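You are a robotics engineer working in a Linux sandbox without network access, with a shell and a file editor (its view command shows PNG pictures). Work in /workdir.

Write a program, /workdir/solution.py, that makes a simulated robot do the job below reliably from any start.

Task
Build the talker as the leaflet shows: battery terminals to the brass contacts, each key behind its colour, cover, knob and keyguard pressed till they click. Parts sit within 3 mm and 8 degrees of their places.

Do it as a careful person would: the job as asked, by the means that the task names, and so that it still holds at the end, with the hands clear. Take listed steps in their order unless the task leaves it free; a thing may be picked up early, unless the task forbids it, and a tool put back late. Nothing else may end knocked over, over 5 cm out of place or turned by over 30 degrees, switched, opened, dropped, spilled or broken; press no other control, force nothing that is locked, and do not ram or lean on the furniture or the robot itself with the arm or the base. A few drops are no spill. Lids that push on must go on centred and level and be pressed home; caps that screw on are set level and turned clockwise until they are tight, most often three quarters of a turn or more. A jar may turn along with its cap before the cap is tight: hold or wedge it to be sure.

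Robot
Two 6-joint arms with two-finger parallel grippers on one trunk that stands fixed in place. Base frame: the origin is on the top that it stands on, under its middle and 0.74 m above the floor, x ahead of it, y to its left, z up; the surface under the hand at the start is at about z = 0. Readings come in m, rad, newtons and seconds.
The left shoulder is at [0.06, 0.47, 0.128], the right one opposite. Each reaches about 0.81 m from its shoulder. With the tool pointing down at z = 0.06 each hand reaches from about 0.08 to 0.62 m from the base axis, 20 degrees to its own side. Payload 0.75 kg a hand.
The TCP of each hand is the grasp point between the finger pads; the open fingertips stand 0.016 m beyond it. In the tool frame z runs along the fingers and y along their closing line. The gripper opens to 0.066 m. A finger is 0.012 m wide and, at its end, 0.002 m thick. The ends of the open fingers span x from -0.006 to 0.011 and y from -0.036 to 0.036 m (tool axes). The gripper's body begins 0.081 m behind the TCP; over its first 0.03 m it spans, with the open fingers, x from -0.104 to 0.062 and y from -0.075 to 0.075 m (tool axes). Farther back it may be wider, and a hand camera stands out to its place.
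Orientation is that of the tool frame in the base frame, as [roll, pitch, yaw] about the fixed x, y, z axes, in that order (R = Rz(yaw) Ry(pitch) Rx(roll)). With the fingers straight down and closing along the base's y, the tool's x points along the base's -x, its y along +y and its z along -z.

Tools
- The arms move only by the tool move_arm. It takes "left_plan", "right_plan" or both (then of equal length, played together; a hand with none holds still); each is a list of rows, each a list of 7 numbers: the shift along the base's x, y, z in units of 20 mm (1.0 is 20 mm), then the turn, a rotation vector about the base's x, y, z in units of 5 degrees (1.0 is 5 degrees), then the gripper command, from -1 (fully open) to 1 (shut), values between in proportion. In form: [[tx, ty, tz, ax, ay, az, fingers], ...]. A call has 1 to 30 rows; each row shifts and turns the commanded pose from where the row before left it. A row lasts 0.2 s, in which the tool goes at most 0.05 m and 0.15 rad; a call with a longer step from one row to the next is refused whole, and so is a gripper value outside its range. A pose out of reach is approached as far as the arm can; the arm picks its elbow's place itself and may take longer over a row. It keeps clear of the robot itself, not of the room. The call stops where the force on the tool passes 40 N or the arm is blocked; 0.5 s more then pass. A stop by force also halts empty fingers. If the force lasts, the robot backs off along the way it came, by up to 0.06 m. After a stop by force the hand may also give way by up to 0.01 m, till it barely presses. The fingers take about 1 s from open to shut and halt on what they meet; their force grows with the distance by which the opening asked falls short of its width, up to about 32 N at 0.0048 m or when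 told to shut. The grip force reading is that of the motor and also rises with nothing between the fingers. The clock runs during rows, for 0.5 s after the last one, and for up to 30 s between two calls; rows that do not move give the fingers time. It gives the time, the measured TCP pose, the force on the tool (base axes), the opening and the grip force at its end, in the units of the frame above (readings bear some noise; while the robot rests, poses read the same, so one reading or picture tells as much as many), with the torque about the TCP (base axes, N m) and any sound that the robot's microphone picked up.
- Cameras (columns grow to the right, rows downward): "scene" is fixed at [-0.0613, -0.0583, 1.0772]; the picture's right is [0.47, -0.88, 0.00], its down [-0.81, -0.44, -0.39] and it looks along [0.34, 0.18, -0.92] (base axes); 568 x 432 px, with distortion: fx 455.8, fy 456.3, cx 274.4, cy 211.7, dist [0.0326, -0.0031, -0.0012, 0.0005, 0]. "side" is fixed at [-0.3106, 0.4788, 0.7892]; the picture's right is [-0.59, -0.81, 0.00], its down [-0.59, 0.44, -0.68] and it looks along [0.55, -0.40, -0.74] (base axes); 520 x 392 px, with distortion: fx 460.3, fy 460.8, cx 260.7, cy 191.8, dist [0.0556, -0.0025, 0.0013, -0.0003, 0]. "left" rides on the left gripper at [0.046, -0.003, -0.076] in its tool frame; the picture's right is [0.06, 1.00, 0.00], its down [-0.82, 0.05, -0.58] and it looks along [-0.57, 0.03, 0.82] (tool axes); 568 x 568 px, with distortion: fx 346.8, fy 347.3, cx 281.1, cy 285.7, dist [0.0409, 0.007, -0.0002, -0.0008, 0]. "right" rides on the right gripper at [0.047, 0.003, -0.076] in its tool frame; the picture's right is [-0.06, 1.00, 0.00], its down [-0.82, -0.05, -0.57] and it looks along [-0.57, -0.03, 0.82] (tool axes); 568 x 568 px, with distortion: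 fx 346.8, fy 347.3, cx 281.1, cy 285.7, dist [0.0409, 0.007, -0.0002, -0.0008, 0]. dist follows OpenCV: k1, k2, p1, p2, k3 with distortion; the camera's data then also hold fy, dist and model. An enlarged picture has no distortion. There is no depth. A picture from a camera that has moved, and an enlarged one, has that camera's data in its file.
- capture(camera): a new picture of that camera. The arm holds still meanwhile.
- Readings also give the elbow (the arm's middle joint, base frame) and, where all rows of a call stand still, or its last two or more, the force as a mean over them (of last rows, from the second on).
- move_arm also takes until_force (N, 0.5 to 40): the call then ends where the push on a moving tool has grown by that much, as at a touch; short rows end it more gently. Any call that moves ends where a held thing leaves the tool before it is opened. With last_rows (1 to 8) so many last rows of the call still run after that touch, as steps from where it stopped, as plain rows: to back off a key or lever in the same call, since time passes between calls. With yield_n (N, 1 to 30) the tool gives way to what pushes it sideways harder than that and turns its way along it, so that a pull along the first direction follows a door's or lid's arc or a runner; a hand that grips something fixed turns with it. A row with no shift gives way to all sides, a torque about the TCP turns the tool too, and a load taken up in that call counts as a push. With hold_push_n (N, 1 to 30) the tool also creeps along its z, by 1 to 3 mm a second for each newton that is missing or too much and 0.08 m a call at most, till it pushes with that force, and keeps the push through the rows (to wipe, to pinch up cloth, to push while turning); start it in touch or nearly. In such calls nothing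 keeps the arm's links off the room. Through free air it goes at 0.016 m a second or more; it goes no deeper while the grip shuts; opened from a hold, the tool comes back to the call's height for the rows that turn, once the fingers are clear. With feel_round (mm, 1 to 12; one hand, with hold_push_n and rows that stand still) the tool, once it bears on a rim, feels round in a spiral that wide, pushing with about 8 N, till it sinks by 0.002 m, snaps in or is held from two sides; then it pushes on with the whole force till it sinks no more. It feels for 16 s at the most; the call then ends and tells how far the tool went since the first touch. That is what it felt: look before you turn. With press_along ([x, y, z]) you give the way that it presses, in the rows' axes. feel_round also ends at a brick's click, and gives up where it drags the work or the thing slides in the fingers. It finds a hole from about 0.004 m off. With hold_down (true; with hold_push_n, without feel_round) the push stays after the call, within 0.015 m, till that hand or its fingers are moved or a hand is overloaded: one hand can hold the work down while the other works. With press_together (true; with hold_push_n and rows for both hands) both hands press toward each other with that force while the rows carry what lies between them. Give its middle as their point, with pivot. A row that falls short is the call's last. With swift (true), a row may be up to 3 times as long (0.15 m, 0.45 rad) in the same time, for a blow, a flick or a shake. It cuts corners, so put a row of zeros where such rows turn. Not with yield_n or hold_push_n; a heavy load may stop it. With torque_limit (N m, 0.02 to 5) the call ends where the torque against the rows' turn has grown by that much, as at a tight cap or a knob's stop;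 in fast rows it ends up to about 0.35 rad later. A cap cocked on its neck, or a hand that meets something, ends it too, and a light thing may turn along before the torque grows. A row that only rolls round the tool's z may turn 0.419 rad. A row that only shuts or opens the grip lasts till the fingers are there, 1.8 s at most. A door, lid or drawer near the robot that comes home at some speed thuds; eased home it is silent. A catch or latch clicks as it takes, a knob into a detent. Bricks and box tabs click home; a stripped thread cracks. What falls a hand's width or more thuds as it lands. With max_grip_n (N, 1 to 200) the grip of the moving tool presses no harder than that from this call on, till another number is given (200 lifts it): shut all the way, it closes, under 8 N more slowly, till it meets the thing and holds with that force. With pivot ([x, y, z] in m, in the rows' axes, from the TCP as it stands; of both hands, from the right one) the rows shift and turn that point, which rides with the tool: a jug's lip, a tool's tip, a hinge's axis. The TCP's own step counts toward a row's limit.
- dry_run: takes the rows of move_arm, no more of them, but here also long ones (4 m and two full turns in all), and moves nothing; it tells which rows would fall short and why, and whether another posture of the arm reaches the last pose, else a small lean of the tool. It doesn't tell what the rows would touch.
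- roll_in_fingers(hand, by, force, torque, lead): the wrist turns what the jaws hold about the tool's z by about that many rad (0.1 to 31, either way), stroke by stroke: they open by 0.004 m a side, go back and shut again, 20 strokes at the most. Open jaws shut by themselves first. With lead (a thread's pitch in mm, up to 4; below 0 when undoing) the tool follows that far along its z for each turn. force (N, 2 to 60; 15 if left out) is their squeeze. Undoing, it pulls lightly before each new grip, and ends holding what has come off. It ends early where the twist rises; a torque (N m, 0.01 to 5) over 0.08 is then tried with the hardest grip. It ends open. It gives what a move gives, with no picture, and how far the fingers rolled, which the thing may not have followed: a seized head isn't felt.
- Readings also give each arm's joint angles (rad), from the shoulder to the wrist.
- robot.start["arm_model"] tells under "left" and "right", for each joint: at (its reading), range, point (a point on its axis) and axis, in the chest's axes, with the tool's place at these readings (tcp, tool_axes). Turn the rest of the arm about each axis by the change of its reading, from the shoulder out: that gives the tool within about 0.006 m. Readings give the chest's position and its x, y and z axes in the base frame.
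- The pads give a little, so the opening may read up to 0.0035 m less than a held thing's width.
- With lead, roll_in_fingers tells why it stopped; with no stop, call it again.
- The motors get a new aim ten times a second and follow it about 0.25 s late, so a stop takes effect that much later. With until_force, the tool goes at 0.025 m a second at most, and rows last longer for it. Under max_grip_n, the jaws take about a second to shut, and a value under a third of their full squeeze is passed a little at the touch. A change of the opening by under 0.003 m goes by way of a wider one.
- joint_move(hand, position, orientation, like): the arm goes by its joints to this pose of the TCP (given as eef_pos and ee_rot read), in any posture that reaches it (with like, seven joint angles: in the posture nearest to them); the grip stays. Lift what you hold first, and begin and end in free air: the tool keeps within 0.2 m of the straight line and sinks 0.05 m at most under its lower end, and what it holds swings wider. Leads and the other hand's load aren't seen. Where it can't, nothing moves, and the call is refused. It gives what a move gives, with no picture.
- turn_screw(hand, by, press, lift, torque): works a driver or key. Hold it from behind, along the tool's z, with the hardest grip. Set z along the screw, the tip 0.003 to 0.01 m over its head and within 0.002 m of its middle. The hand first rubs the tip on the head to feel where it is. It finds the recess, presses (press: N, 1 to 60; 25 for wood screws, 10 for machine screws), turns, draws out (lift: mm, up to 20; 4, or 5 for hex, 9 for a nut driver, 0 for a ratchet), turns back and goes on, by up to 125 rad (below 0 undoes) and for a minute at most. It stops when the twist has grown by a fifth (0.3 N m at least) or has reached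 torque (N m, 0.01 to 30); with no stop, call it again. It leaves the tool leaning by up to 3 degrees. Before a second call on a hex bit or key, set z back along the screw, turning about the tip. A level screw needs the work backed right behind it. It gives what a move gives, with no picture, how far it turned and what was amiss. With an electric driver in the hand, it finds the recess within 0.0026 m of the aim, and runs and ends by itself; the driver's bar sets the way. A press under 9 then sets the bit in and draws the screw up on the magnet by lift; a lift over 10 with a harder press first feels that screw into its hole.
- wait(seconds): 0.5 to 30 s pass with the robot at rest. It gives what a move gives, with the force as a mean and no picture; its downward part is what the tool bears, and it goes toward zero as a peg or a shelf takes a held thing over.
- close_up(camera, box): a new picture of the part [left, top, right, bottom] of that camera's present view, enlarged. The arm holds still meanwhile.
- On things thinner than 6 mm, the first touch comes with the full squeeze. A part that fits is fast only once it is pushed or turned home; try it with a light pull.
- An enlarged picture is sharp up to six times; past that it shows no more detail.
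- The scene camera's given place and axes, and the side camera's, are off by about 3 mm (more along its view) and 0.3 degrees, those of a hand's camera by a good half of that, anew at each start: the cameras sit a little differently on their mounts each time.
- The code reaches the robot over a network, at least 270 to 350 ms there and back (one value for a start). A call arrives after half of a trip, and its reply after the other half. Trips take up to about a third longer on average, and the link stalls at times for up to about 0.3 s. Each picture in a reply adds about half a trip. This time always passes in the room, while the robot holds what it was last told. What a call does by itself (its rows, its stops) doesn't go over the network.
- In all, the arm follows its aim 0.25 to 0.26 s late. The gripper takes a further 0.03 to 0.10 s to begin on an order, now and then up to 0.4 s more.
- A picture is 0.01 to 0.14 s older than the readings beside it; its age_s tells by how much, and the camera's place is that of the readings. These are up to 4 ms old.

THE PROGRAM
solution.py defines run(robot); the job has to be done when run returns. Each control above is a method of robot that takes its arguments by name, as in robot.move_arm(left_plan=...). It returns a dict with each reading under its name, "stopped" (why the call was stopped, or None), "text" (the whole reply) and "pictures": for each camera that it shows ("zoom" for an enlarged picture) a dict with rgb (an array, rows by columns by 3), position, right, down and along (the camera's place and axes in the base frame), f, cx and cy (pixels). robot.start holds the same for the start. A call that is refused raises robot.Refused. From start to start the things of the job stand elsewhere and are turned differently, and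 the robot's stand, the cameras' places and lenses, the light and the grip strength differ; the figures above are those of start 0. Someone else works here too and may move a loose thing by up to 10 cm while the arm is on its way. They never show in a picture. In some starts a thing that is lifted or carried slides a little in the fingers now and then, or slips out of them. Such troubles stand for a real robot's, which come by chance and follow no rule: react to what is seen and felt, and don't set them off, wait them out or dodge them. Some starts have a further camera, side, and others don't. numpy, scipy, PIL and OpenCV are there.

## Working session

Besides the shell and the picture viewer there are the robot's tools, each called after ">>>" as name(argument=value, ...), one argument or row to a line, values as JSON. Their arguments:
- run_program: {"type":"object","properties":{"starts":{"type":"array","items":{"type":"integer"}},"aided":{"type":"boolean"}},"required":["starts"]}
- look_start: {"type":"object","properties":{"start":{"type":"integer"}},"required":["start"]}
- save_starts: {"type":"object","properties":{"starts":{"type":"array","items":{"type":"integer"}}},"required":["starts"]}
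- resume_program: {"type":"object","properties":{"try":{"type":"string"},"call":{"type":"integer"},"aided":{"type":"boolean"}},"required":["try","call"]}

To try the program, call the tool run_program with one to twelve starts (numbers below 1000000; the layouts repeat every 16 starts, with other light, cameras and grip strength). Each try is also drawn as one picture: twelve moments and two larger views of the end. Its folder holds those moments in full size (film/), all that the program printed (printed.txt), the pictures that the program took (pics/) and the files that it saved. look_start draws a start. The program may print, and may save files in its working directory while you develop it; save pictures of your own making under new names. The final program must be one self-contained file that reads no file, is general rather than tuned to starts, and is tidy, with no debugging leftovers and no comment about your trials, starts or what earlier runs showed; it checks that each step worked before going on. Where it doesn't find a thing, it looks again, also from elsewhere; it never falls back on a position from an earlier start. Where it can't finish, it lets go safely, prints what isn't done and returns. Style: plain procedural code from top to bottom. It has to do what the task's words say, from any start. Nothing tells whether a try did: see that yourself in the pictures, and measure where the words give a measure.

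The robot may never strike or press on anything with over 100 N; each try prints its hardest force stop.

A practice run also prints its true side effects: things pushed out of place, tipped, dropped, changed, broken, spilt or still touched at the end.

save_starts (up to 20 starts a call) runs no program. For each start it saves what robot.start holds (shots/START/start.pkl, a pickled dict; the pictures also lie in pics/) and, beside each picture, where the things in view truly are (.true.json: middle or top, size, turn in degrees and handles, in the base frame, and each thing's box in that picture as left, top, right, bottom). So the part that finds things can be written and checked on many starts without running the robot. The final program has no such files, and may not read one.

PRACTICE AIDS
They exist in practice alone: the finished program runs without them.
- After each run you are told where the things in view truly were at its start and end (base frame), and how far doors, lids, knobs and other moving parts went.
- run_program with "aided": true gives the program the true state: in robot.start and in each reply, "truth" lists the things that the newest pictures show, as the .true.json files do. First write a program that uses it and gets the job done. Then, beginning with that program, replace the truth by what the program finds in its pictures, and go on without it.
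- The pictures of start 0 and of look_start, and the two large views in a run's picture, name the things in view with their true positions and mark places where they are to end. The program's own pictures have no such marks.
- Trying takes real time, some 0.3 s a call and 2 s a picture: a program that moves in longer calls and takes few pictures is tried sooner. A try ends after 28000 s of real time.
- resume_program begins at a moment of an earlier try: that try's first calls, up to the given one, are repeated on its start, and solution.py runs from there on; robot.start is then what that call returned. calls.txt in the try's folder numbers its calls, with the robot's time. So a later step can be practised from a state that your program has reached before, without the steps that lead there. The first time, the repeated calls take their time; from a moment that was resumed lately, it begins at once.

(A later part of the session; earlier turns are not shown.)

>>> run_program(
  starts=[5009,5026,5046,5063,5081,5099,5116],
)

```text
start 5009: the program ran to its end; ended at 777 s after 345 calls; force stops 0; side effects: none; picture: runs/030_start5009/film.png
truly, at the start (base frame, m): block battery middle [0.1, 0.12, 0.013], turned -128.0 degrees; small speaker middle [0.107, -0.109, 0.01], turned -98.0 degrees; key switch middle [0.161, 0.213, 0.013], turned -137.0 degrees; blue key middle [0.121, -0.242, 0.013], turned 148.0 degrees; key switch middle [0.419, -0.035, 0.013], turned 55.0 degrees; green key middle [0.192, -0.409, 0.013], turned -68.0 degrees; key switch middle [0.239, 0.22, 0.013], turned -17.0 degrees; red key middle [0.202, -0.212, 0.013], turned -108.0 degrees; speaker cover middle [0.437, 0.247, 0.017], turned -62.0 degrees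; volume knob middle [0.293, 0.315, 0.01], turned -167.0 degrees; keyguard middle [0.369, -0.274, 0.014], turned -91.0 degrees; talker base middle [0.267, -0.03, 0.028], turned -90.0 degrees; leaflet middle [0.556, -0.096, 0.133], turned -88.0 degrees
truly, at the end (base frame, m): block battery middle [0.309, 0.028, 0.023], turned -90.0 degrees; small speaker middle [0.308, -0.047, 0.02], turned -113.0 degrees; key switch middle [0.242, -0.03, 0.023], turned 180.0 degrees; blue key middle [0.243, 0.038, 0.041], turned -92.0 degrees; key switch middle [0.242, -0.098, 0.023], turned 90.0 degrees; green key middle [0.242, -0.03, 0.041], turned -52.0 degrees; key switch middle [0.243, 0.038, 0.023], turned -90.0 degrees; red key middle [0.242, -0.098, 0.041], turned -123.0 degrees; speaker cover middle [0.308, -0.03, 0.027], turned -90.0 degrees; volume knob middle [0.308, -0.104, 0.054], turned -48.0 degrees; keyguard middle [0.242, -0.03, 0.024], turned -90.0 degrees
The talker is built.

start 5026: the program ran to its end; ended at 793 s after 349 calls; force stops 0; side effects: none; picture: runs/030_start5026/film.png
truly, at the start (base frame, m): block battery middle [0.202, 0.136, 0.013], turned -46.0 degrees; small speaker middle [0.024, 0.093, 0.01], turned 14.0 degrees; key switch middle [0.208, 0.271, 0.013], turned 122.0 degrees; blue key middle [0.116, -0.214, 0.013], turned -65.0 degrees; key switch middle [0.205, 0.202, 0.013], turned -94.0 degrees; green key middle [0.221, -0.428, 0.013], turned -61.0 degrees; key switch middle [0.387, 0.04, 0.013], turned -1.0 degrees; red key middle [0.133, -0.101, 0.013], turned -99.0 degrees; speaker cover middle [0.342, 0.264, 0.017], turned -93.0 degrees; volume knob middle [0.238, 0.316, 0.01], turned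 -92.0 degrees; keyguard middle [0.337, -0.341, 0.014], turned -75.0 degrees; talker base middle [0.267, -0.03, 0.028], turned -90.0 degrees; leaflet middle [0.551, -0.012, 0.133], turned -92.0 degrees
truly, at the end (base frame, m): block battery middle [0.309, 0.028, 0.023], turned -90.0 degrees; small speaker middle [0.309, -0.048, 0.02], turned -16.0 degrees; key switch middle [0.243, 0.038, 0.023], turned 90.0 degrees; blue key middle [0.243, 0.037, 0.041], turned -95.0 degrees; key switch middle [0.243, -0.03, 0.023], turned -90.0 degrees; green key middle [0.242, -0.031, 0.041], turned -34.0 degrees; key switch middle [0.243, -0.098, 0.023], turned 0.0 degrees; red key middle [0.243, -0.098, 0.041], turned -129.0 degrees; speaker cover middle [0.309, -0.03, 0.027], turned -90.0 degrees; volume knob middle [0.309, -0.104, 0.054], turned 88.0 degrees; keyguard middle [0.243, -0.03, 0.024], turned -90.0 degrees
The talker is built.

start 5046: the program ran to its end; ended at 832 s after 361 calls; force stops 0; side effects: none; picture: runs/030_start5046/film.png
truly, at the start (base frame, m): block battery middle [0.215, 0.15, 0.013], turned -87.0 degrees; small speaker middle [0.217, 0.451, 0.01], turned -35.0 degrees; key switch middle [0.459, 0.195, 0.013], turned 180.0 degrees; blue key middle [0.172, -0.229, 0.013], turned -65.0 degrees; key switch middle [0.459, 0.109, 0.013], turned -170.0 degrees; green key middle [0.207, -0.397, 0.013], turned 80.0 degrees; key switch middle [0.278, 0.202, 0.013], turned 69.0 degrees; red key middle [0.153, -0.089, 0.013], turned -125.0 degrees; speaker cover middle [0.378, 0.27, 0.017], turned -86.0 degrees; volume knob middle [0.338, 0.443, 0.01], turned -55.0 degrees; keyguard middle [0.392, -0.265, 0.014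], turned -83.0 degrees; talker base middle [0.317, 0.02, 0.028], turned -90.0 degrees; leaflet middle [0.606, 0.043, 0.133], turned -91.0 degrees
truly, at the end (base frame, m): block battery middle [0.358, 0.078, 0.023], turned -90.0 degrees; small speaker middle [0.359, 0.003, 0.02], turned 55.0 degrees; key switch middle [0.293, 0.02, 0.023], turned -180.0 degrees; blue key middle [0.292, 0.088, 0.041], turned 114.0 degrees; key switch middle [0.293, -0.047, 0.023], turned -180.0 degrees; green key middle [0.292, 0.02, 0.041], turned -100.0 degrees; key switch middle [0.292, 0.088, 0.023], turned 0.0 degrees; red key middle [0.293, -0.047, 0.041], turned -156.0 degrees; speaker cover middle [0.359, 0.02, 0.027], turned -90.0 degrees; volume knob middle [0.359, -0.054, 0.054], turned 51.0 degrees; keyguard middle [0.293, 0.02, 0.024], turned -90.0 degrees
The talker is built.

start 5063: the program ran to its end; ended at 784 s after 348 calls; force stops 0; side effects: none; picture: runs/030_start5063/film.png
truly, at the start (base frame, m): block battery middle [0.118, 0.119, 0.013], turned -104.0 degrees; small speaker middle [0.517, 0.33, 0.01], turned -179.0 degrees; key switch middle [0.263, -0.135, 0.013], turned -40.0 degrees; blue key middle [0.179, -0.251, 0.013], turned -118.0 degrees; key switch middle [0.171, 0.104, 0.013], turned 128.0 degrees; green key middle [0.28, -0.365, 0.013], turned -95.0 degrees; key switch middle [0.433, 0.052, 0.013], turned -164.0 degrees; red key middle [0.196, -0.166, 0.013], turned 90.0 degrees; speaker cover middle [0.413, 0.321, 0.017], turned -88.0 degrees; volume knob middle [0.19, 0.302, 0.01], turned -82.0 degrees; keyguard middle [0.378, -0.287, 0.014], turned -77.0 degrees; talker base middle [0.317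, 0.02, 0.028], turned -90.0 degrees; leaflet middle [0.579, 0.014, 0.133], turned -86.0 degrees
truly, at the end (base frame, m): block battery middle [0.359, 0.078, 0.023], turned -90.0 degrees; small speaker middle [0.359, 0.002, 0.02], turned -134.0 degrees; key switch middle [0.293, -0.048, 0.023], turned 0.0 degrees; blue key middle [0.292, 0.088, 0.041], turned 32.0 degrees; key switch middle [0.293, 0.088, 0.023], turned 90.0 degrees; green key middle [0.292, 0.02, 0.041], turned -4.0 degrees; key switch middle [0.293, 0.02, 0.023], turned 180.0 degrees; red key middle [0.292, -0.048, 0.041], turned 75.0 degrees; speaker cover middle [0.359, 0.02, 0.027], turned -90.0 degrees; volume knob middle [0.359, -0.054, 0.054], turned 89.0 degrees; keyguard middle [0.293, 0.02, 0.024], turned -90.0 degrees
The talker is built.

start 5081: the program ran to its end; ended at 785 s after 339 calls; force stops 0; side effects: none; picture: runs/030_start5081/film.png
truly, at the start (base frame, m): block battery middle [0.14, 0.088, 0.013], turned -70.0 degrees; small speaker middle [0.408, -0.035, 0.01], turned -39.0 degrees; key switch middle [0.254, 0.271, 0.013], turned 52.0 degrees; blue key middle [0.169, -0.332, 0.013], turned -176.0 degrees; key switch middle [0.1, 0.162, 0.013], turned 38.0 degrees; green key middle [0.193, -0.42, 0.013], turned -65.0 degrees; key switch middle [0.257, 0.176, 0.013], turned -23.0 degrees; red key middle [0.12, -0.23, 0.013], turned -93.0 degrees; speaker cover middle [0.403, 0.231, 0.017], turned -105.0 degrees; volume knob middle [0.061, 0.297, 0.01], turned -3.0 degrees; keyguard middle [0.351, -0.29, 0.014], turned -107.0 degrees; talker base middle [0.267, -0.03, 0.028], turned -90.0 degrees; leaflet middle [0.575, -0.078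, 0.133], turned -90.0 degrees
truly, at the end (base frame, m): block battery middle [0.308, 0.03, 0.023], turned -90.0 degrees; small speaker middle [0.309, -0.046, 0.02], turned -23.0 degrees; key switch middle [0.242, 0.039, 0.023], turned 0.0 degrees; blue key middle [0.243, 0.039, 0.041], turned -26.0 degrees; key switch middle [0.243, -0.097, 0.023], turned 0.0 degrees; green key middle [0.242, -0.03, 0.041], turned -35.0 degrees; key switch middle [0.242, -0.029, 0.023], turned -90.0 degrees; red key middle [0.243, -0.097, 0.041], turned -123.0 degrees; speaker cover middle [0.309, -0.029, 0.027], turned -90.0 degrees; volume knob middle [0.309, -0.103, 0.054], turned -123.0 degrees; keyguard middle [0.243, -0.029, 0.024], turned -90.0 degrees
The talker is built.

start 5099: the program ran to its end; ended at 845 s after 374 calls; force stops 0; side effects: none; picture: runs/030_start5099/film.png
truly, at the start (base frame, m): block battery middle [0.065, 0.081, 0.013], turned -55.0 degrees; small speaker middle [0.219, 0.192, 0.01], turned -120.0 degrees; key switch middle [0.113, 0.203, 0.013], turned 142.0 degrees; blue key middle [0.13, -0.25, 0.013], turned -95.0 degrees; key switch middle [0.333, -0.066, 0.013], turned 85.0 degrees; green key middle [0.122, -0.319, 0.013], turned -11.0 degrees; key switch middle [0.227, 0.287, 0.013], turned -87.0 degrees; red key middle [0.076, -0.177, 0.013], turned -122.0 degrees; speaker cover middle [0.319, 0.296, 0.017], turned -99.0 degrees; volume knob middle [0.164, 0.305, 0.01], turned 145.0 degrees; keyguard middle [0.301, -0.253, 0.014], turned 108.0 degrees; talker base middle [0.217, 0.02, 0.028], turned -90.0 degrees; leaflet middle [0.499, 0.022, 0.133], turned -87.0 degrees
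truly, at the end (base frame, m): block battery middle [0.259, 0.078, 0.023], turned -90.0 degrees; small speaker middle [0.259, 0.002, 0.02], turned -136.0 degrees; key switch middle [0.193, 0.02, 0.023], turned 180.0 degrees; blue key middle [0.193, 0.088, 0.041], turned 70.0 degrees; key switch middle [0.193, -0.048, 0.023], turned 90.0 degrees; green key middle [0.193, 0.02, 0.041], turned -86.0 degrees; key switch middle [0.193, 0.088, 0.023], turned -90.0 degrees; red key middle [0.193, -0.048, 0.041], turned -152.0 degrees; speaker cover middle [0.259, 0.02, 0.027], turned -90.0 degrees; volume knob middle [0.259, -0.054, 0.054], turned -66.0 degrees; keyguard middle [0.193, 0.02, 0.024], turned 90.0 degrees
The talker is built.

start 5116: the program ran to its end; ended at 784 s after 337 calls; force stops 0; side effects: none; picture: runs/030_start5116/film.png
truly, at the start (base frame, m): block battery middle [0.287, 0.251, 0.013], turned -10.0 degrees; small speaker middle [0.138, 0.257, 0.01], turned -44.0 degrees; key switch middle [0.194, -0.022, 0.013], turned -166.0 degrees; blue key middle [0.152, -0.191, 0.013], turned -106.0 degrees; key switch middle [0.165, 0.124, 0.013], turned -100.0 degrees; green key middle [0.212, -0.459, 0.013], turned -109.0 degrees; key switch middle [0.274, 0.452, 0.013], turned 125.0 degrees; red key middle [0.247, -0.164, 0.013], turned -177.0 degrees; speaker cover middle [0.42, 0.311, 0.017], turned -93.0 degrees; volume knob middle [0.237, 0.295, 0.01], turned 4.0 degrees; keyguard middle [0.338, -0.242, 0.014], turned -92.0 degrees
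truly, at the end (base frame, m): block battery middle [0.357, 0.081, 0.023], turned -90.0 degrees; small speaker middle [0.357, 0.004, 0.02], turned -178.0 degrees; key switch middle [0.291, -0.045, 0.023], turned -180.0 degrees; blue key middle [0.291, 0.09, 0.041], turned -120.0 degrees; key switch middle [0.291, 0.022, 0.023], turned -90.0 degrees; green key middle [0.29, 0.022, 0.041], turned 86.0 degrees; key switch middle [0.291, 0.09, 0.023], turned 0.0 degrees; red key middle [0.291, -0.045, 0.041], turned 169.0 degrees; speaker cover middle [0.357, 0.022, 0.027], turned -90.0 degrees; volume knob middle [0.357, -0.052, 0.054], turned -175.0 degrees; keyguard middle [0.291, 0.022, 0.024], turned -90.0 degrees
The talker is built.
```

View /workdir/runs/030_start5116/film.png

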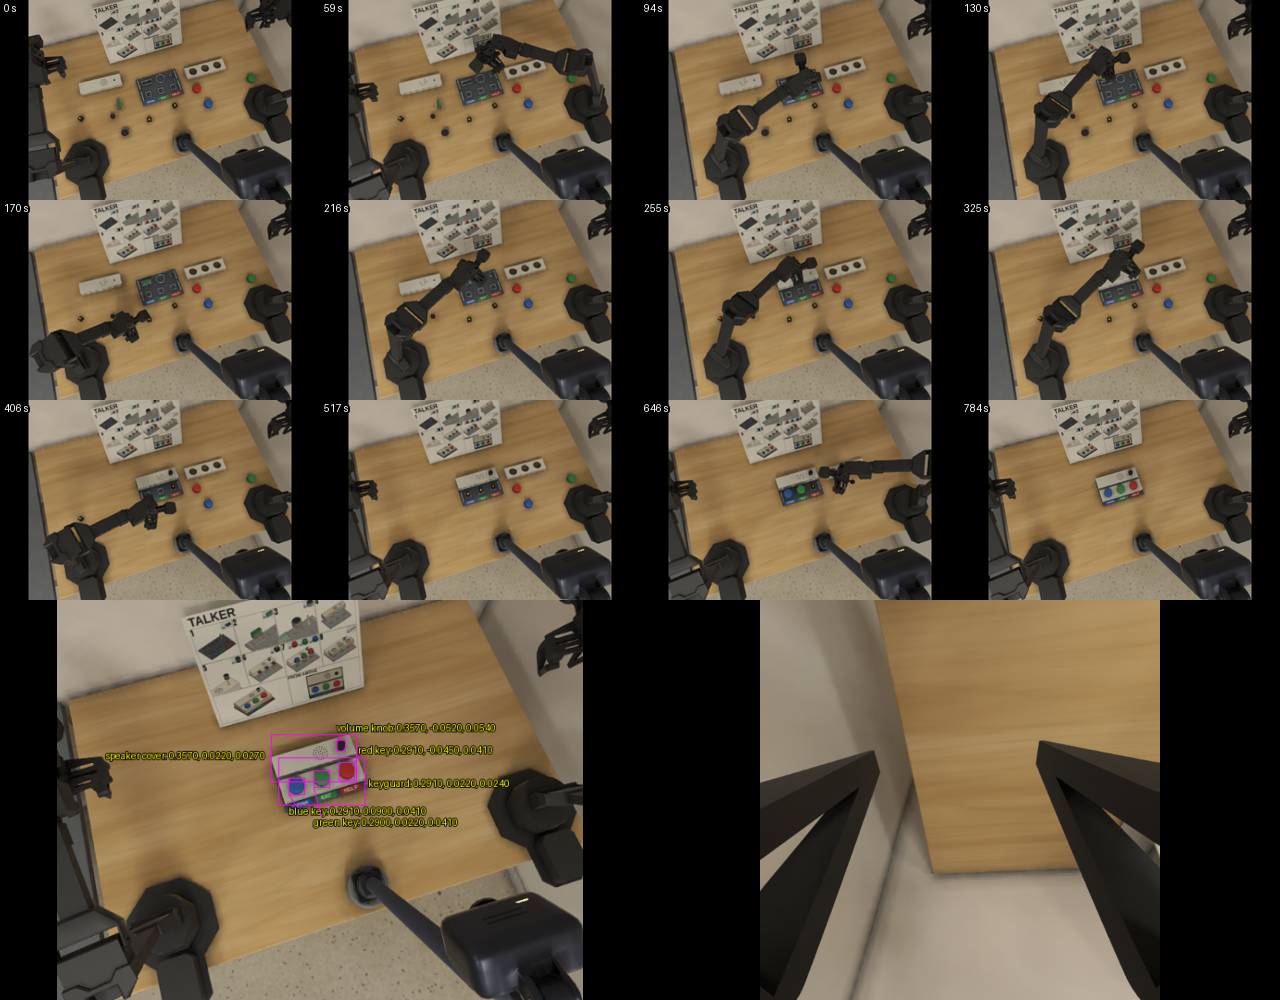

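```bash
cd /workdir && sed -n 420,900p solution.py
```

```text
    along = to_pixels(view, carry(pose, corner + 0.1 * MM * tangents)) - pixels
    across = unit(along)[:, ::-1] * (1, -1)
    distance = np.linalg.norm(eye - corner, axis=1)
    beside = np.concatenate([pixels - 1.5 * across, pixels + 1.5 * across, pixels])
    bodies = [(solids, pose)] + others + fingers_in(view)
    depth, colour = cast_rays(bodies, view["pose"][:3, 3], to_rays(view, beside))
    depth, colour = depth.reshape(3, -1), colour.reshape(3, -1, 3)
    change = np.nan_to_num(colour[1] - colour[0])
    keep = (depth[2] > distance - 0.4 * MM) & (depth[:2].min(0) > distance * (1 - 8 / view["f"]) - 2 * MM)
    keep &= np.linalg.norm(change, axis=1) > 25
    keep &= np.linalg.norm(along, axis=1) > 0.02 * MM * view["f"] / distance
    in_shadow = (rows[:, 8] < -0.5) & (depth[:2].max(0) < distance + 3 * MM)
    crisp = np.where(in_shadow, 0.2, crisp)
    return {"points": points[keep], "across": across[keep], "change": change[keep], "crisp": crisp[keep]}


def edge_strength(slopes, change):
    """How well measured colour slopes agree with the expected changes of colour."""
    agreeing = (slopes * unit(change)).sum(-1)
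    return np.maximum(agreeing, 0) ** 2 / (np.linalg.norm(slopes, axis=-1) + 1e-3)


def find_edges(view, edges, pose, reach):
    """For each edge point: how many pixels off the picture's edge lies, and how strong it is."""
    pixels = to_pixels(view, carry(pose, edges["points"]))
    steps = np.arange(-reach - 1.5, reach + 1.6, 0.5)
    sideways = edges["across"][:, ::-1] * (1, -1)
    lines = pixels[:, None] + steps[None, :, None] * edges["across"][:, None]
    profile = np.mean([sample(view["image"], lines + k * sideways[:, None]) for k in (-1.5, 0, 1.5)], 0)
    slopes = (profile[:, 4:] + profile[:, 3:-1] - profile[:, 1:-3] - profile[:, :-4]) / 3
    strength, steps = edge_strength(slopes, edges["change"][:, None]), steps[3:-3]
    before, middle, after = strength[:, :-2], strength[:, 1:-1], strength[:, 2:]
    peaks = np.where((middle >= before) & (middle > after), middle, 0)
    rows, best = np.arange(len(pixels)), (peaks / (1 + (steps / reach) ** 2)).argmax(1)
    a, b, c = before[rows, best], middle[rows, best], after[rows, best]
    offsets = steps[best] + 0.25 * np.clip((a - c) / np.minimum(a - 2 * b + c, -1e-6), -1, 1)
    return offsets, peaks[rows, best]


def edge_slopes(view, edges, pose):
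    """How many pixels each edge point moves across its edge for a step of the body's pose."""
    places = carry(pose, edges["points"])
    seen = carry(inverse(view["pose"]), places)
    across = edges["across"]
    pull = np.c_[across, -(across * seen[:, :2]).sum(1) / seen[:, 2]] * view["f"] / seen[:, 2:]
    pull = pull @ view["pose"][:3, :3].T
    return np.c_[pull, np.cross(places - pose[:3, 3], pull)]


def narrowing(widest, roughness=1):
    """How many pixels off the edges are sought, round by round."""
    return [max(reach, 2 * roughness) for reach in (20, 16, 12, 8, 5, 3, 2) if reach <= widest]


def measure_edges(views, solids, pose, others, reach):
    """A body's edge points in all the views, each with what `find_edges` and `edge_slopes` tell of it; or None."""
    parts = []
    for view in views:
        edges = visible_edges(view, solids, pose, others)
        if len(edges["points"]) >= 8:
            edges["offsets"], edges["strength"] = find_edges(view, edges, pose, reach)
            parts.append({**edges, "slopes": edge_slopes(view, edges, pose)})
    return {key: np.concatenate([part[key] for part in parts]) for key in parts[0]} if parts else None


def fit_pose(views, solids, pose, others, spread, reaches, expected=None):
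    """Moves a body onto its edges in the views. `spread` tells how far it may lie from `expected`.

    Gives the pose, the share of edge points that match, their number and the pose's uncertainty.
    """
    expected = pose if expected is None else expected
    spread = np.asarray(spread, float)
    stiffness = np.diag(spread ** -2) if spread.ndim == 1 else np.linalg.inv(spread)
    for reach in reaches:
        edges = measure_edges(views, solids, pose, others, reach)
        if edges is None:
            return {"pose": pose, "match": 0.0, "count": 0, "variance": np.linalg.inv(stiffness)}
        offsets, strength, slopes = edges["offsets"], edges["strength"], edges["slopes"]
        trust = np.clip(strength / 12, 0, 1) ** 2 * edges["crisp"]
        step, pull = np.zeros(6), stiffness @ gap(pose, expected)
        for width in np.geomspace(reach, max(0.2 * reach, 0.3 * reaches[-1]), 6):
            weights = trust / (1 + ((offsets - slopes @ step) / width) ** 2) ** 2
            normal = slopes.T @ (slopes * weights[:, None]) + stiffness
            step = np.linalg.solve(normal, slopes.T @ (weights * offsets) + pull)
        pose = nudged(pose, step)
    matched = (np.abs(offsets - slopes @ step) < 0.6 * reaches[-1]) & (strength > 3)
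    plain = edges["crisp"] * np.minimum(np.linalg.norm(edges["change"], axis=1) / 100, 1) ** 2
    return {"pose": pose, "match": plain @ matched / plain.sum(), "count": int(matched.sum()),
            "variance": np.linalg.inv(normal)}


def outline_share(view, solids, pose, others):
    """At how much of a body's outline the view shows an edge of whatever colours, as far as that tells its height."""
    edges = visible_edges(view, solids, pose, others)
    if len(edges["points"]) < 8:
        return 0.0
    pixels = to_pixels(view, carry(pose, edges["points"]))
    before, after = sample(view["image"], [pixels - 2.5 * edges["across"], pixels + 2.5 * edges["across"]])
    offsets, strength = find_edges(view, {**edges, "change": after - before}, pose, 3)
    weights = edges["crisp"] * np.abs(edge_slopes(view, edges, pose)[:, 2])
    return np.average((np.abs(offsets) < 1.5) & (strength > 2.5), weights=weights)


def best_shift(view, edges, pose, reach, blur):
    """The shift of a body's picture, up to `reach` pixels, that lays its edges best on those seen."""
    chosen = np.flatnonzero(edges["crisp"] > 0.15)
    chosen = chosen[::len(chosen) // 250 + 1]
    if len(chosen) < 6:
        return 0.0, np.zeros(2)
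    pixels = to_pixels(view, carry(pose, edges["points"][chosen]))
    low = np.maximum(pixels.min(0) - reach - 3 * blur, 0).astype(int)
    high = (pixels.max(0) + reach + 3 * blur).astype(int)
    smooth = cv2.GaussianBlur(view["image"][low[1]:high[1], low[0]:high[0]], (0, 0), blur)
    across, change = edges["across"][chosen].astype(np.float32), edges["change"][chosen].astype(np.float32)
    images = [cv2.Sobel(smooth, cv2.CV_32F, *order, scale=blur / 8) for order in ((1, 0), (0, 1))]
    steps, scores = np.arange(-np.ceil(reach / blur), np.ceil(reach / blur) + 1) * blur, []
    shifts = np.stack(np.meshgrid(steps, steps), -1)
    for row in shifts:
        shifted = pixels + row[:, None]
        slopes = sum(sample(image, shifted - low) * across[:, k:k + 1] for k, image in enumerate(images))
        strength = edge_strength(slopes, change) * in_picture(view, shifted, 0)
        scores.append((strength / (strength + 15)).mean(1))
    return np.max(scores), shifts.reshape(-1, 2)[np.argmax(scores)]


def search_pose(view, solids, guesses, others, reach, blur):
    """Slides each guessed pose over its level and gives the one that suits the view best."""
    best_score, best_pose = -1.0, guesses[0]
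    for pose in guesses:
        edges = visible_edges(view, solids, pose, others)
        score, shift = best_shift(view, edges, pose, reach, blur)
        if score > max(best_score, 0):
            middle = carry(pose, edges["points"].mean(0))
            moved = on_level(view, to_pixels(view, middle) + shift, middle[2])
            best_score, best_pose = score, make_pose(moved - middle) @ pose
    return best_pose


# ---------------------------------------------------------------- finding things on the table

TABLE = np.array([[-0.08, -0.64], [0.76, 0.64]])
CELL = 2 * MM
SEARCH_TURNS = {"base": (-4, 4, 176, 184), "leaflet": (-2, 0, 2), "battery": range(0, 360, 10),
                "cover": (-4, 4, 176, 184), "switch": range(0, 90, 15), "keyguard": (-4, 4)}


def tints_of(colours):
    """Which plain colours these are, once the table's wood reads as WOOD."""
    r, g, b = np.moveaxis(np.asarray(colours) + 4.0, -1, 0)
    light, neutral = (r + g + b) / 3, (b > 0.66 * r) & (b < 1.4 * r) & (g < 1.25 * r)
    return {"red": (r > 1.9 * g) & (r > 1.9 * b), "green": (g > 1.12 * r) & (g > 1.12 * b) & (g > 45),
            "blue": (b > 1.5 * r) & (b > 1.2 * g) & (b > 55),
            "yellow": (b < 0.42 * g) & (r < 1.6 * g) & (g > 100) & (r > g),
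            "black": (light < 68) & (b > 0.56 * r) & (b < 1.5 * r) & (g < 1.3 * r),
            "slate": neutral & (light > 45) & (light < 125), "white": neutral & (light > 125)}


def balance(view):
    """Scales a view's colours so that the table reads as WOOD, and sorts its pixels by tint."""
    if "tints" not in view:
        few = view["image"][::5, ::5].reshape(-1, 3)
        r, g, b = few.T
        wooden = (r > 1.02 * g) & (r < 1.6 * g) & (b > 0.42 * g) & (b < 0.78 * g) & (g > 45)
        gains = np.array(WOOD) / np.median(few[wooden], 0) if wooden.sum() > 200 else np.ones(3)
        view["colours"] = cv2.GaussianBlur(view["image"], (0, 0), 0.8) * gains.astype(np.float32)
        view["tints"] = tints_of(view["colours"])
    return view["tints"]


def likely_places(view, kind, area, count):
    """The poses in the area at which a patch of the kind's colour and shape lies, the likeliest first."""
    tints, size = balance(view), kind["size"]
    patch = tints[kind["tint"]] | tints["yellow"] if kind is KINDS["switch"] else tints[kind["tint"]]
    margin = size[:2].max() / 2 + 10 * MM
    xs, ys = (np.arange(low - margin, high + margin, CELL) for low, high in area.T)
    grid = np.stack([*np.meshgrid(xs, ys, indexing="ij"), np.full((len(xs), len(ys)), 0.8 * size[2])], -1)
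    pixels = to_pixels(view, grid)
    plan = sample(patch.astype(np.float32), pixels) * in_picture(view, pixels)
    steps = np.arange(-int(margin / CELL), int(margin / CELL) + 1) * CELL
    dx, dy = np.meshgrid(steps, steps, indexing="ij")
    yaws = np.arange(0, np.pi, 7.5 * DEG) if size[0] != size[1] else np.zeros(1)
    if kind is KINDS["leaflet"]:
        yaws = np.arange(-135, -44, 3) * DEG
    scores = []
    for yaw in yaws:
        along, across = dx * np.cos(yaw) + dy * np.sin(yaw), dy * np.cos(yaw) - dx * np.sin(yaw)
        outside = np.maximum(np.abs(along) - size[0] / 2, np.abs(across) - size[1] / 2)
        if len(yaws) == 1:
            outside = np.hypot(along, across) - size[0] / 2
        for x, y, radius in (solid["round"] for solid in kind["solids"] if tuple(solid["colour"]) == HOLLOW):
            outside = np.maximum(outside, radius - np.hypot(along - x, across - y))
        inner, outer = outside < -MM, (outside > 4 * MM) & (outside < 10 * MM)
        if kind is KINDS["leaflet"]:
            outer = outer * (across < 0) * np.where(np.abs(along) > size[0] / 2, 5, 1)
        scores.append(cv2.filter2D(plan, -1, (inner / inner.sum() - outer / outer.sum()).astype(np.float32)))
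    turn, scores = np.argmax(scores, 0), np.max(scores, 0)
    scores[~((grid[..., :2] > area[0]) & (grid[..., :2] < area[1])).all(-1)] = 0
    places = []
    while len(places) < count and scores.max() > 0.2:
        at = np.unravel_index(scores.argmax(), scores.shape)
        places.append(flat_pose(*grid[at][:2], 0, yaws[turn[at]]))
        scores[np.linalg.norm(grid - grid[at], axis=-1) < 20 * MM + 0.25 * size[:2].max()] = 0
    return places


def pixels_around(view, kind, pose):
    """An even spread of pixels over the place that a thing takes in the view."""
    corners = to_pixels(view, carry(pose, kind["corners"]))
    low = np.maximum(corners.min(0) - 6, 3)
    high = np.maximum(np.minimum(corners.max(0) + 6, np.array(view["image"].shape[1::-1]) - 4), low + 1)
    step = max(1.0, np.sqrt(np.prod(high - low) / 9000))
    return np.stack(np.meshgrid(*(np.arange(a, b, step) for a, b in zip(low, high))), -1).reshape(-1, 2)


def expected_colours(view, kind, pose, others, pixels):
    """The colours that these pixels should have, and which of them show the thing itself."""
    eye, rays = view["pose"][:3, 3], to_rays(view, pixels)
    depth, colours = cast_rays([(kind["solids"], pose)], eye, rays)
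    hidden = cast_rays(others + fingers_in(view), eye, rays)[0] < depth
    colours[hidden] = np.nan
    return colours, np.isfinite(depth) & ~hidden


def colour_match(view, kind, pose, others):
    """The share of a thing's upper faces that has the right tint; of several tints, the worst."""
    balance(view)
    pixels = pixels_around(view, kind, pose)
    colours, shown = expected_colours(view, kind, pose, others, pixels)
    seen, shares = tints_of(sample(view["colours"], pixels[None])[0]), []
    for colour in {tuple(solid["colour"]) for solid in kind["solids"]}:
        chosen = shown & (colours == colour).all(1)
        names = [name for name in (kind["tint"], "yellow") if tints_of(colour)[name] and colour != BRASS]
        if chosen.sum() > 12 and names:
            shares.append(seen[names[0]][chosen].mean() - 4 * (kind is KINDS["knob"]) * seen["yellow"][chosen].mean())
        elif chosen.sum() > 12 and colour == HOLLOW:
            shares.append(min(1.0, 1.5 * (1 - seen["white"][chosen].mean())))
        elif colour == YELLOW:
            shares.append(0.0)
    return min(shares, default=0.0)


def right_way_round(view, kind, pose, others):
    """From -1 to 1: how much better the view suits this pose than the same one turned end for end."""
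    balance(view)
    turned = pose @ flat_pose(0, 0, 0, np.pi)
    pixels = np.concatenate([pixels_around(view, kind, p) for p in (pose, turned)])
    options = [expected_colours(view, kind, p, others, pixels)[0] for p in (pose, turned)]
    tint = kind["tint"] if kind is not KINDS["base"] else "red"
    this, other = (tints_of(colours)[tint] for colours in options)
    telling = (this != other) & np.isfinite(options[0] + options[1]).all(1)
    if not telling.any():
        return 0.0
    seen = tints_of(sample(view["colours"], pixels[None, telling])[0])[tint]
    return (2.0 * (seen == this[telling]) - 1).sum() / (telling.sum() + 15)


def find_things(view, name, others, area=TABLE, count=4, slack=1.0):
    """The things of a kind that stand in an area of the table, the best match first.

    `slack` scales how far the view's own height and tilt may be off.
    """
    kind, found = KINDS[name], []
    spread = np.array([10 * MM, 10 * MM, slack * MM, 0.3 * slack * DEG, 0.3 * slack * DEG, 10 * DEG])
    for place in likely_places(view, kind, area, count):
        scale = view["f"] / np.linalg.norm(place[:3, 3] - view["pose"][:3, 3])
        reach = scale * (6 * MM + 0.08 * kind["size"].max())
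        guesses = [place @ flat_pose(0, 0, 0, turn * DEG) for turn in SEARCH_TURNS.get(name, (0,))]
        blur = max(1, round(reach / 8))
        pose = search_pose(view, kind["solids"], guesses, others, reach, blur)
        fit = fit_pose([view], kind["solids"], pose, others, spread, (2 + 3 * blur, 2 + 2 * blur, 2 + blur, 3, 2))
        if name in ("battery", "cover") and fit["match"] > 0.3 and right_way_round(view, kind, fit["pose"], others) < 0:
            fit = fit_pose([view], kind["solids"], fit["pose"] @ flat_pose(0, 0, 0, np.pi), others, spread, (4, 3, 2))
        fit["colour"] = colour_match(view, kind, fit["pose"], others) if fit["count"] > 12 else 0.0
        found.append(fit)
    return sorted(found, key=lambda fit: -fit["match"] - fit["colour"])


def join_tiles(picture, tiles, zoom):
    """One large view from enlarged parts of a fixed camera's picture, each as bright as the whole."""
    view = make_view(picture)
    image = cv2.resize(view["image"], None, fx=zoom, fy=zoom)
    view.update(f=view["f"] * zoom, centre=(view["centre"] + 0.5) * zoom - 0.5, image=image)
    for tile in tiles:
        scale = view["f"] / tile["f"]
        shift = view["centre"] - scale * np.array([tile["cx"], tile["cy"]])
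        laid = cv2.warpAffine(np.asarray(tile["rgb"], np.float32), np.c_[scale * np.eye(2), shift],
                              image.shape[1::-1], borderValue=(np.nan,) * 3)
        shown = np.isfinite(laid).all(-1)
        image[shown] = laid[shown] * np.median((image[shown] + 1) / (laid[shown] + 1), 0)
    return view


# ---------------------------------------------------------------- finding a part that lies any way up

def unlikeness(seen, expected):
    """From 0 to 1: how unlike colours are, with allowance for shade."""
    ratios = np.log((np.maximum(seen, 0) + 12) / (np.asarray(expected) + 12))
    light = ratios.mean(-1, keepdims=True)
    return np.minimum((light[..., 0] / 0.55) ** 2 + ((ratios - light) ** 2).sum(-1) / 0.3 ** 2, 1)


def evidence_in(view, kind, others, step=3):
    """On a coarse grid of pixels: how much better each of a part's solids explains the view than the others do."""
    balance(view)
    pixels = np.stack(np.meshgrid(*(np.arange(0, size, step) for size in view["image"].shape[1::-1])), -1)
    seen = sample(view["colours"], pixels)
    depth, known = cast_rays(others + fingers_in(view), view["pose"][:3, 3], to_rays(view, pixels.reshape(-1, 2)))
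    surprise = cv2.erode(np.nan_to_num(unlikeness(seen, known.reshape(seen.shape))), np.ones((2, 2)))
    gains = [surprise - unlikeness(seen, 0.85 * solid["colour"]) for solid in kind["solids"]]
    # Steel mirrors its surroundings and a hole shows them, so neither tells against a part.
    gains = [np.maximum(gain, 0) if tuple(solid["colour"]) in (STEEL, HOLLOW) else gain
             for solid, gain in zip(kind["solids"], gains)]
    return {"view": view, "step": step, "depth": depth.reshape(surprise.shape), "gains": np.array(gains)}


def skin_of(kind, dice, count=240):
    """Points spread over a part's surface, with their normals and the number of the solid that each lies on."""
    body = [(kind["solids"], np.eye(4))]
    points = dice.uniform(kind["corners"].min(0) - MM, kind["corners"].max(0) + MM, (200 * count, 3))
    points = points[np.abs(distance_to(body, points) - 0.2 * MM) < 0.15 * MM][:count]
    slopes = [distance_to(body, points + step) - distance_to(body, points) for step in np.eye(3) * 1e-6]
    distances = [distance_to([([solid], np.eye(4))], points) for solid in kind["solids"]]
    return points, unit(np.stack(slopes, 1)), np.argmin(distances, 0)


def colour_scores(evidence, skin, poses):
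    """For many poses of a part at once: the mean evidence over the surface that the views would show of it."""
    points, normals, solids = skin
    turns = poses[:, :3, :3].transpose(0, 2, 1)
    places, normals, scores = points @ turns + poses[:, None, :3, 3], normals @ turns, 0.0
    for seen in evidence:
        rays, pixels = places - seen["view"]["pose"][:3, 3], to_pixels(seen["view"], places)
        distance, inside = np.linalg.norm(rays, axis=-1), in_picture(seen["view"], pixels)
        columns, rows = np.moveaxis(pixels / seen["step"] + 0.5, -1, 0).astype(int) * inside
        shown = inside & (distance < seen["depth"][rows, columns] + 2 * MM)
        facing = np.maximum(-(rays * normals).sum(-1) / distance, 0)
        scores = scores + 4 * (shown * facing * seen["gains"][solids, rows, columns]).mean(1) / len(evidence)
    return scores - (places[..., 2] < -2 * MM).mean(1)


def jostled(poses, middle, shifts, turns):
    """Poses turned about a point of their own and shifted, each in its own way."""
    moved = poses.copy()
    moved[:, :3, :3] = Rotation.from_rotvec(turns).as_matrix() @ poses[:, :3, :3]
    moved[:, :3, 3] += shifts + (poses - moved)[:, :3, :3] @ middle
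    return moved


def likely_poses(evidence, kind, skin, last, dice, count=60, brood=25):
    """Tries poses all around the last known one, and improves the best of them by ever smaller chance steps."""
    middle, tumbling = kind["size"] * UP / 2, 0.15 if kind["size"].max() > 0.1 else 2.0
    poses = jostled(np.tile(raised(last, -last[2, 3]), (12000, 1, 1)), middle,
                    np.c_[dice.normal(0, 45 * MM, (12000, 2)), dice.uniform(0, 55 * MM, 12000)],
                    dice.normal(0, tumbling, (12000, 3)))
    scores = np.concatenate([colour_scores(evidence, skin, some) for some in np.split(poses, 8)])
    poses = poses[np.argsort(-scores)[:count]]
    for size in np.geomspace(1, 0.08, 24):
        sizes = size * np.tile(np.linspace(0, 1, brood), count)[:, None]
        steps = dice.normal(0, 1, (2, count * brood, 3)) * sizes
        poses = jostled(np.repeat(poses, brood, 0), middle, 8 * MM * steps[0], min(2 * tumbling, 0.8) * steps[1])
        scores = colour_scores(evidence, skin, poses).reshape(count, brood)
        poses = poses.reshape(count, brood, 4, 4)[np.arange(count), scores.argmax(1)]
    return poses[np.argsort(-scores.max(1))]


def look_alike(kind, first, second):
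    between = inverse(first) @ second
    turn = abs(wrap(yaw_of(between), kind["symmetry"] or DEG))
    return np.linalg.norm(between[:3, 3]) < 8 * MM and max(tilt_of(between), turn) < 20 * DEG


def bore_sign(views, pose):
    """Above zero where the views show the dark bore in the underside of a knob so posed, else zero or below."""
    spots = [[(radius * np.cos(angle), radius * np.sin(angle), 0) for angle in np.array(ANY_WAY) * DEG]
             for radius in np.arange(9) * MM]
    sign = 0.0
    for view in views:
        pixels = to_pixels(view, carry(pose, spots))
        if unit(carry(inverse(pose), view["pose"][:3, 3]))[2] < -0.4 and in_picture(view, pixels).all():
            light = sample(view["colours"], pixels).mean(-1)
            sign += 0.65 - light[:6].min() / np.median(light)
    return sign


def find_fallen(views, name, others, last):
    """The pose of a part that lies any way up near its last known one, from several views of the place; or None."""
    kind, dice = KINDS[name], np.random.default_rng(0)
    evidence, skin = [evidence_in(view, kind, others) for view in views], skin_of(kind, dice)
    area = last[:2, 3] + np.array([[-0.08], [0.08]])
    guesses, fits = [fit["pose"] for fit in find_things(views[0], name, others, area, 2)], []
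    for pose in likely_poses(evidence, kind, skin, last, dice):
        if len(guesses) < 14 and not any(look_alike(kind, pose, other) for other in guesses):
            guesses.append(pose)
    for pose in guesses:
        fit = fit_pose(views, kind["solids"], pose, others, [5 * MM] * 3 + [15 * DEG] * 3, (12, 8, 8, 5, 5, 3, 2))
        colour = colour_scores(evidence, skin, fit["pose"][None])[0]
        if fit["match"] > 0.5 and colour > 0.1:
            fits.append((fit["match"] + colour + 0.03 * fit["pose"][2, 2], fit["pose"]))
    if not fits:
        return None
    pose = max(fits, key=lambda fit: fit[0])[1]
    other_way_up = pose @ make_pose(kind["size"] * UP, (np.pi, 0, 0))
    if name == "knob":
        return max(pose, other_way_up, key=lambda option: bore_sign(views, option))
    return other_way_up if name == "battery" and pose[2, 2] < 0 else pose


# ---------------------------------------------------------------- the arms' geometry

JOINTS = [0, 1, 3, 4, 5, 6]
LEAST_BEND = 0.4
# How far an arm may differ from its readings: at the tool, in the joints, at its foot and by sagging.
ERROR_SPREAD = np.r_[[2 * MM] * 3, [DEG] * 3, [2.2 * DEG] * 6, 7 * MM, 7 * MM, 2 * MM, [0.15 * DEG] * 3, [0.03] * 4]
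ERROR_DRIFT = np.r_[[0.4 * MM] * 3, [0.12 * DEG] * 3, np.zeros(16)]


def read_chain(start, hand):
    model = start["arm_model"][hand]
    chest = make_pose(start["chest position"])
    chest[:3, :3] = Rotation.from_matrix(np.array(start["chest axes"]).T).as_matrix()
    tool = make_pose(model["tcp"])
    tool[:3, :3] = Rotation.from_matrix(np.array(model["tool_axes"]).T).as_matrix()
    return {"at": np.array(model["at"])[JOINTS], "range": np.array(model["range"])[JOINTS],
            "points": carry(chest, model["point"])[JOINTS], "tool": chest @ tool,
            "axes": unit(np.array(model["axis"])[JOINTS] @ chest[:3, :3].T)}


def forward(chain, angles):
    """The tool's pose at these joint angles, its rate with each of them, and where the joints lie."""
    moved, points, axes = np.eye(4), [], []
    for point, axis, turn in zip(chain["points"], chain["axes"], angles - chain["at"]):
        points.append(carry(moved, point))
        axes.append(moved[:3, :3] @ axis)
        joint = make_pose(turn=axis * turn)
        joint[:3, 3] = point - joint[:3, :3] @ point
        moved = moved @ joint
    tool, points, axes = moved @ chain["tool"], np.array(points), np.array(axes)
    return tool, np.r_[np.cross(axes, tool[:3, 3] - points).T, axes.T], points


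def true_tool(chain, angles, errors):
    """Where the tool truly is, and its rates with the joint angles and with the arm's errors."""
    tool, rates, points = forward(chain, angles)
    sag = rates[:, 1:5] * rates[2, 1:5]
    error_rates = np.c_[np.kron(np.eye(2), tool[:3, :3]), rates, lever(tool[:3, 3] - points[0]), sag]
    return nudged(tool, error_rates @ errors), rates, error_rates


def joint_angles(chain, pose, near, errors):
    """The joint angles next to `near` that bring the tool to the pose, or None."""
    angles = np.array(near, float)
    for _ in range(25):
        tool, rates, _ = true_tool(chain, angles, errors)
        miss = gap(tool, pose)
        if np.abs(miss).max() < 2e-5:
            return angles
        step = np.linalg.solve(rates.T @ rates + 1e-6 * np.eye(6), rates.T @ miss)
        angles += step / max(1.0, np.abs(step).max() / 0.5)
    return None


def posture_for(arm, pose):
    """The joint angles, elbow up and well within their ranges, that bring the tool to the pose, or None."""
    chain = arm["chain"]
    wrist = carry(pose, arm["wrist"]) - arm["shoulder"]
    if np.linalg.norm(wrist) > arm["length"] + 15 * MM or np.linalg.norm(wrist[:2]) < 0.08:
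        return None
    bearing, sense = np.arctan2(wrist[1], wrist[0]), np.sign(chain["axes"][0, 2])
    roll = wrap(bearing - np.arctan2(-pose[0, 1], pose[1, 1]))
    angles = joint_angles(chain, pose, [sense * bearing, 0.3, 1.4, 0, 1.45, sense * roll], arm["errors"])
    if angles is None:
        return None
    angles[5] = wrap(angles[5])
    within = (angles > chain["range"][:, 0] + 0.06) & (angles < chain["range"][:, 1] - 0.06)
    return angles if within.all() and angles[2] > LEAST_BEND and angles[4] > 0.3 else None


# ---------------------------------------------------------------- moving
# `job` holds the robot, its arms and the things. All moves are steps from where an arm stands.

CARRY_HEIGHT = 88 * MM
```

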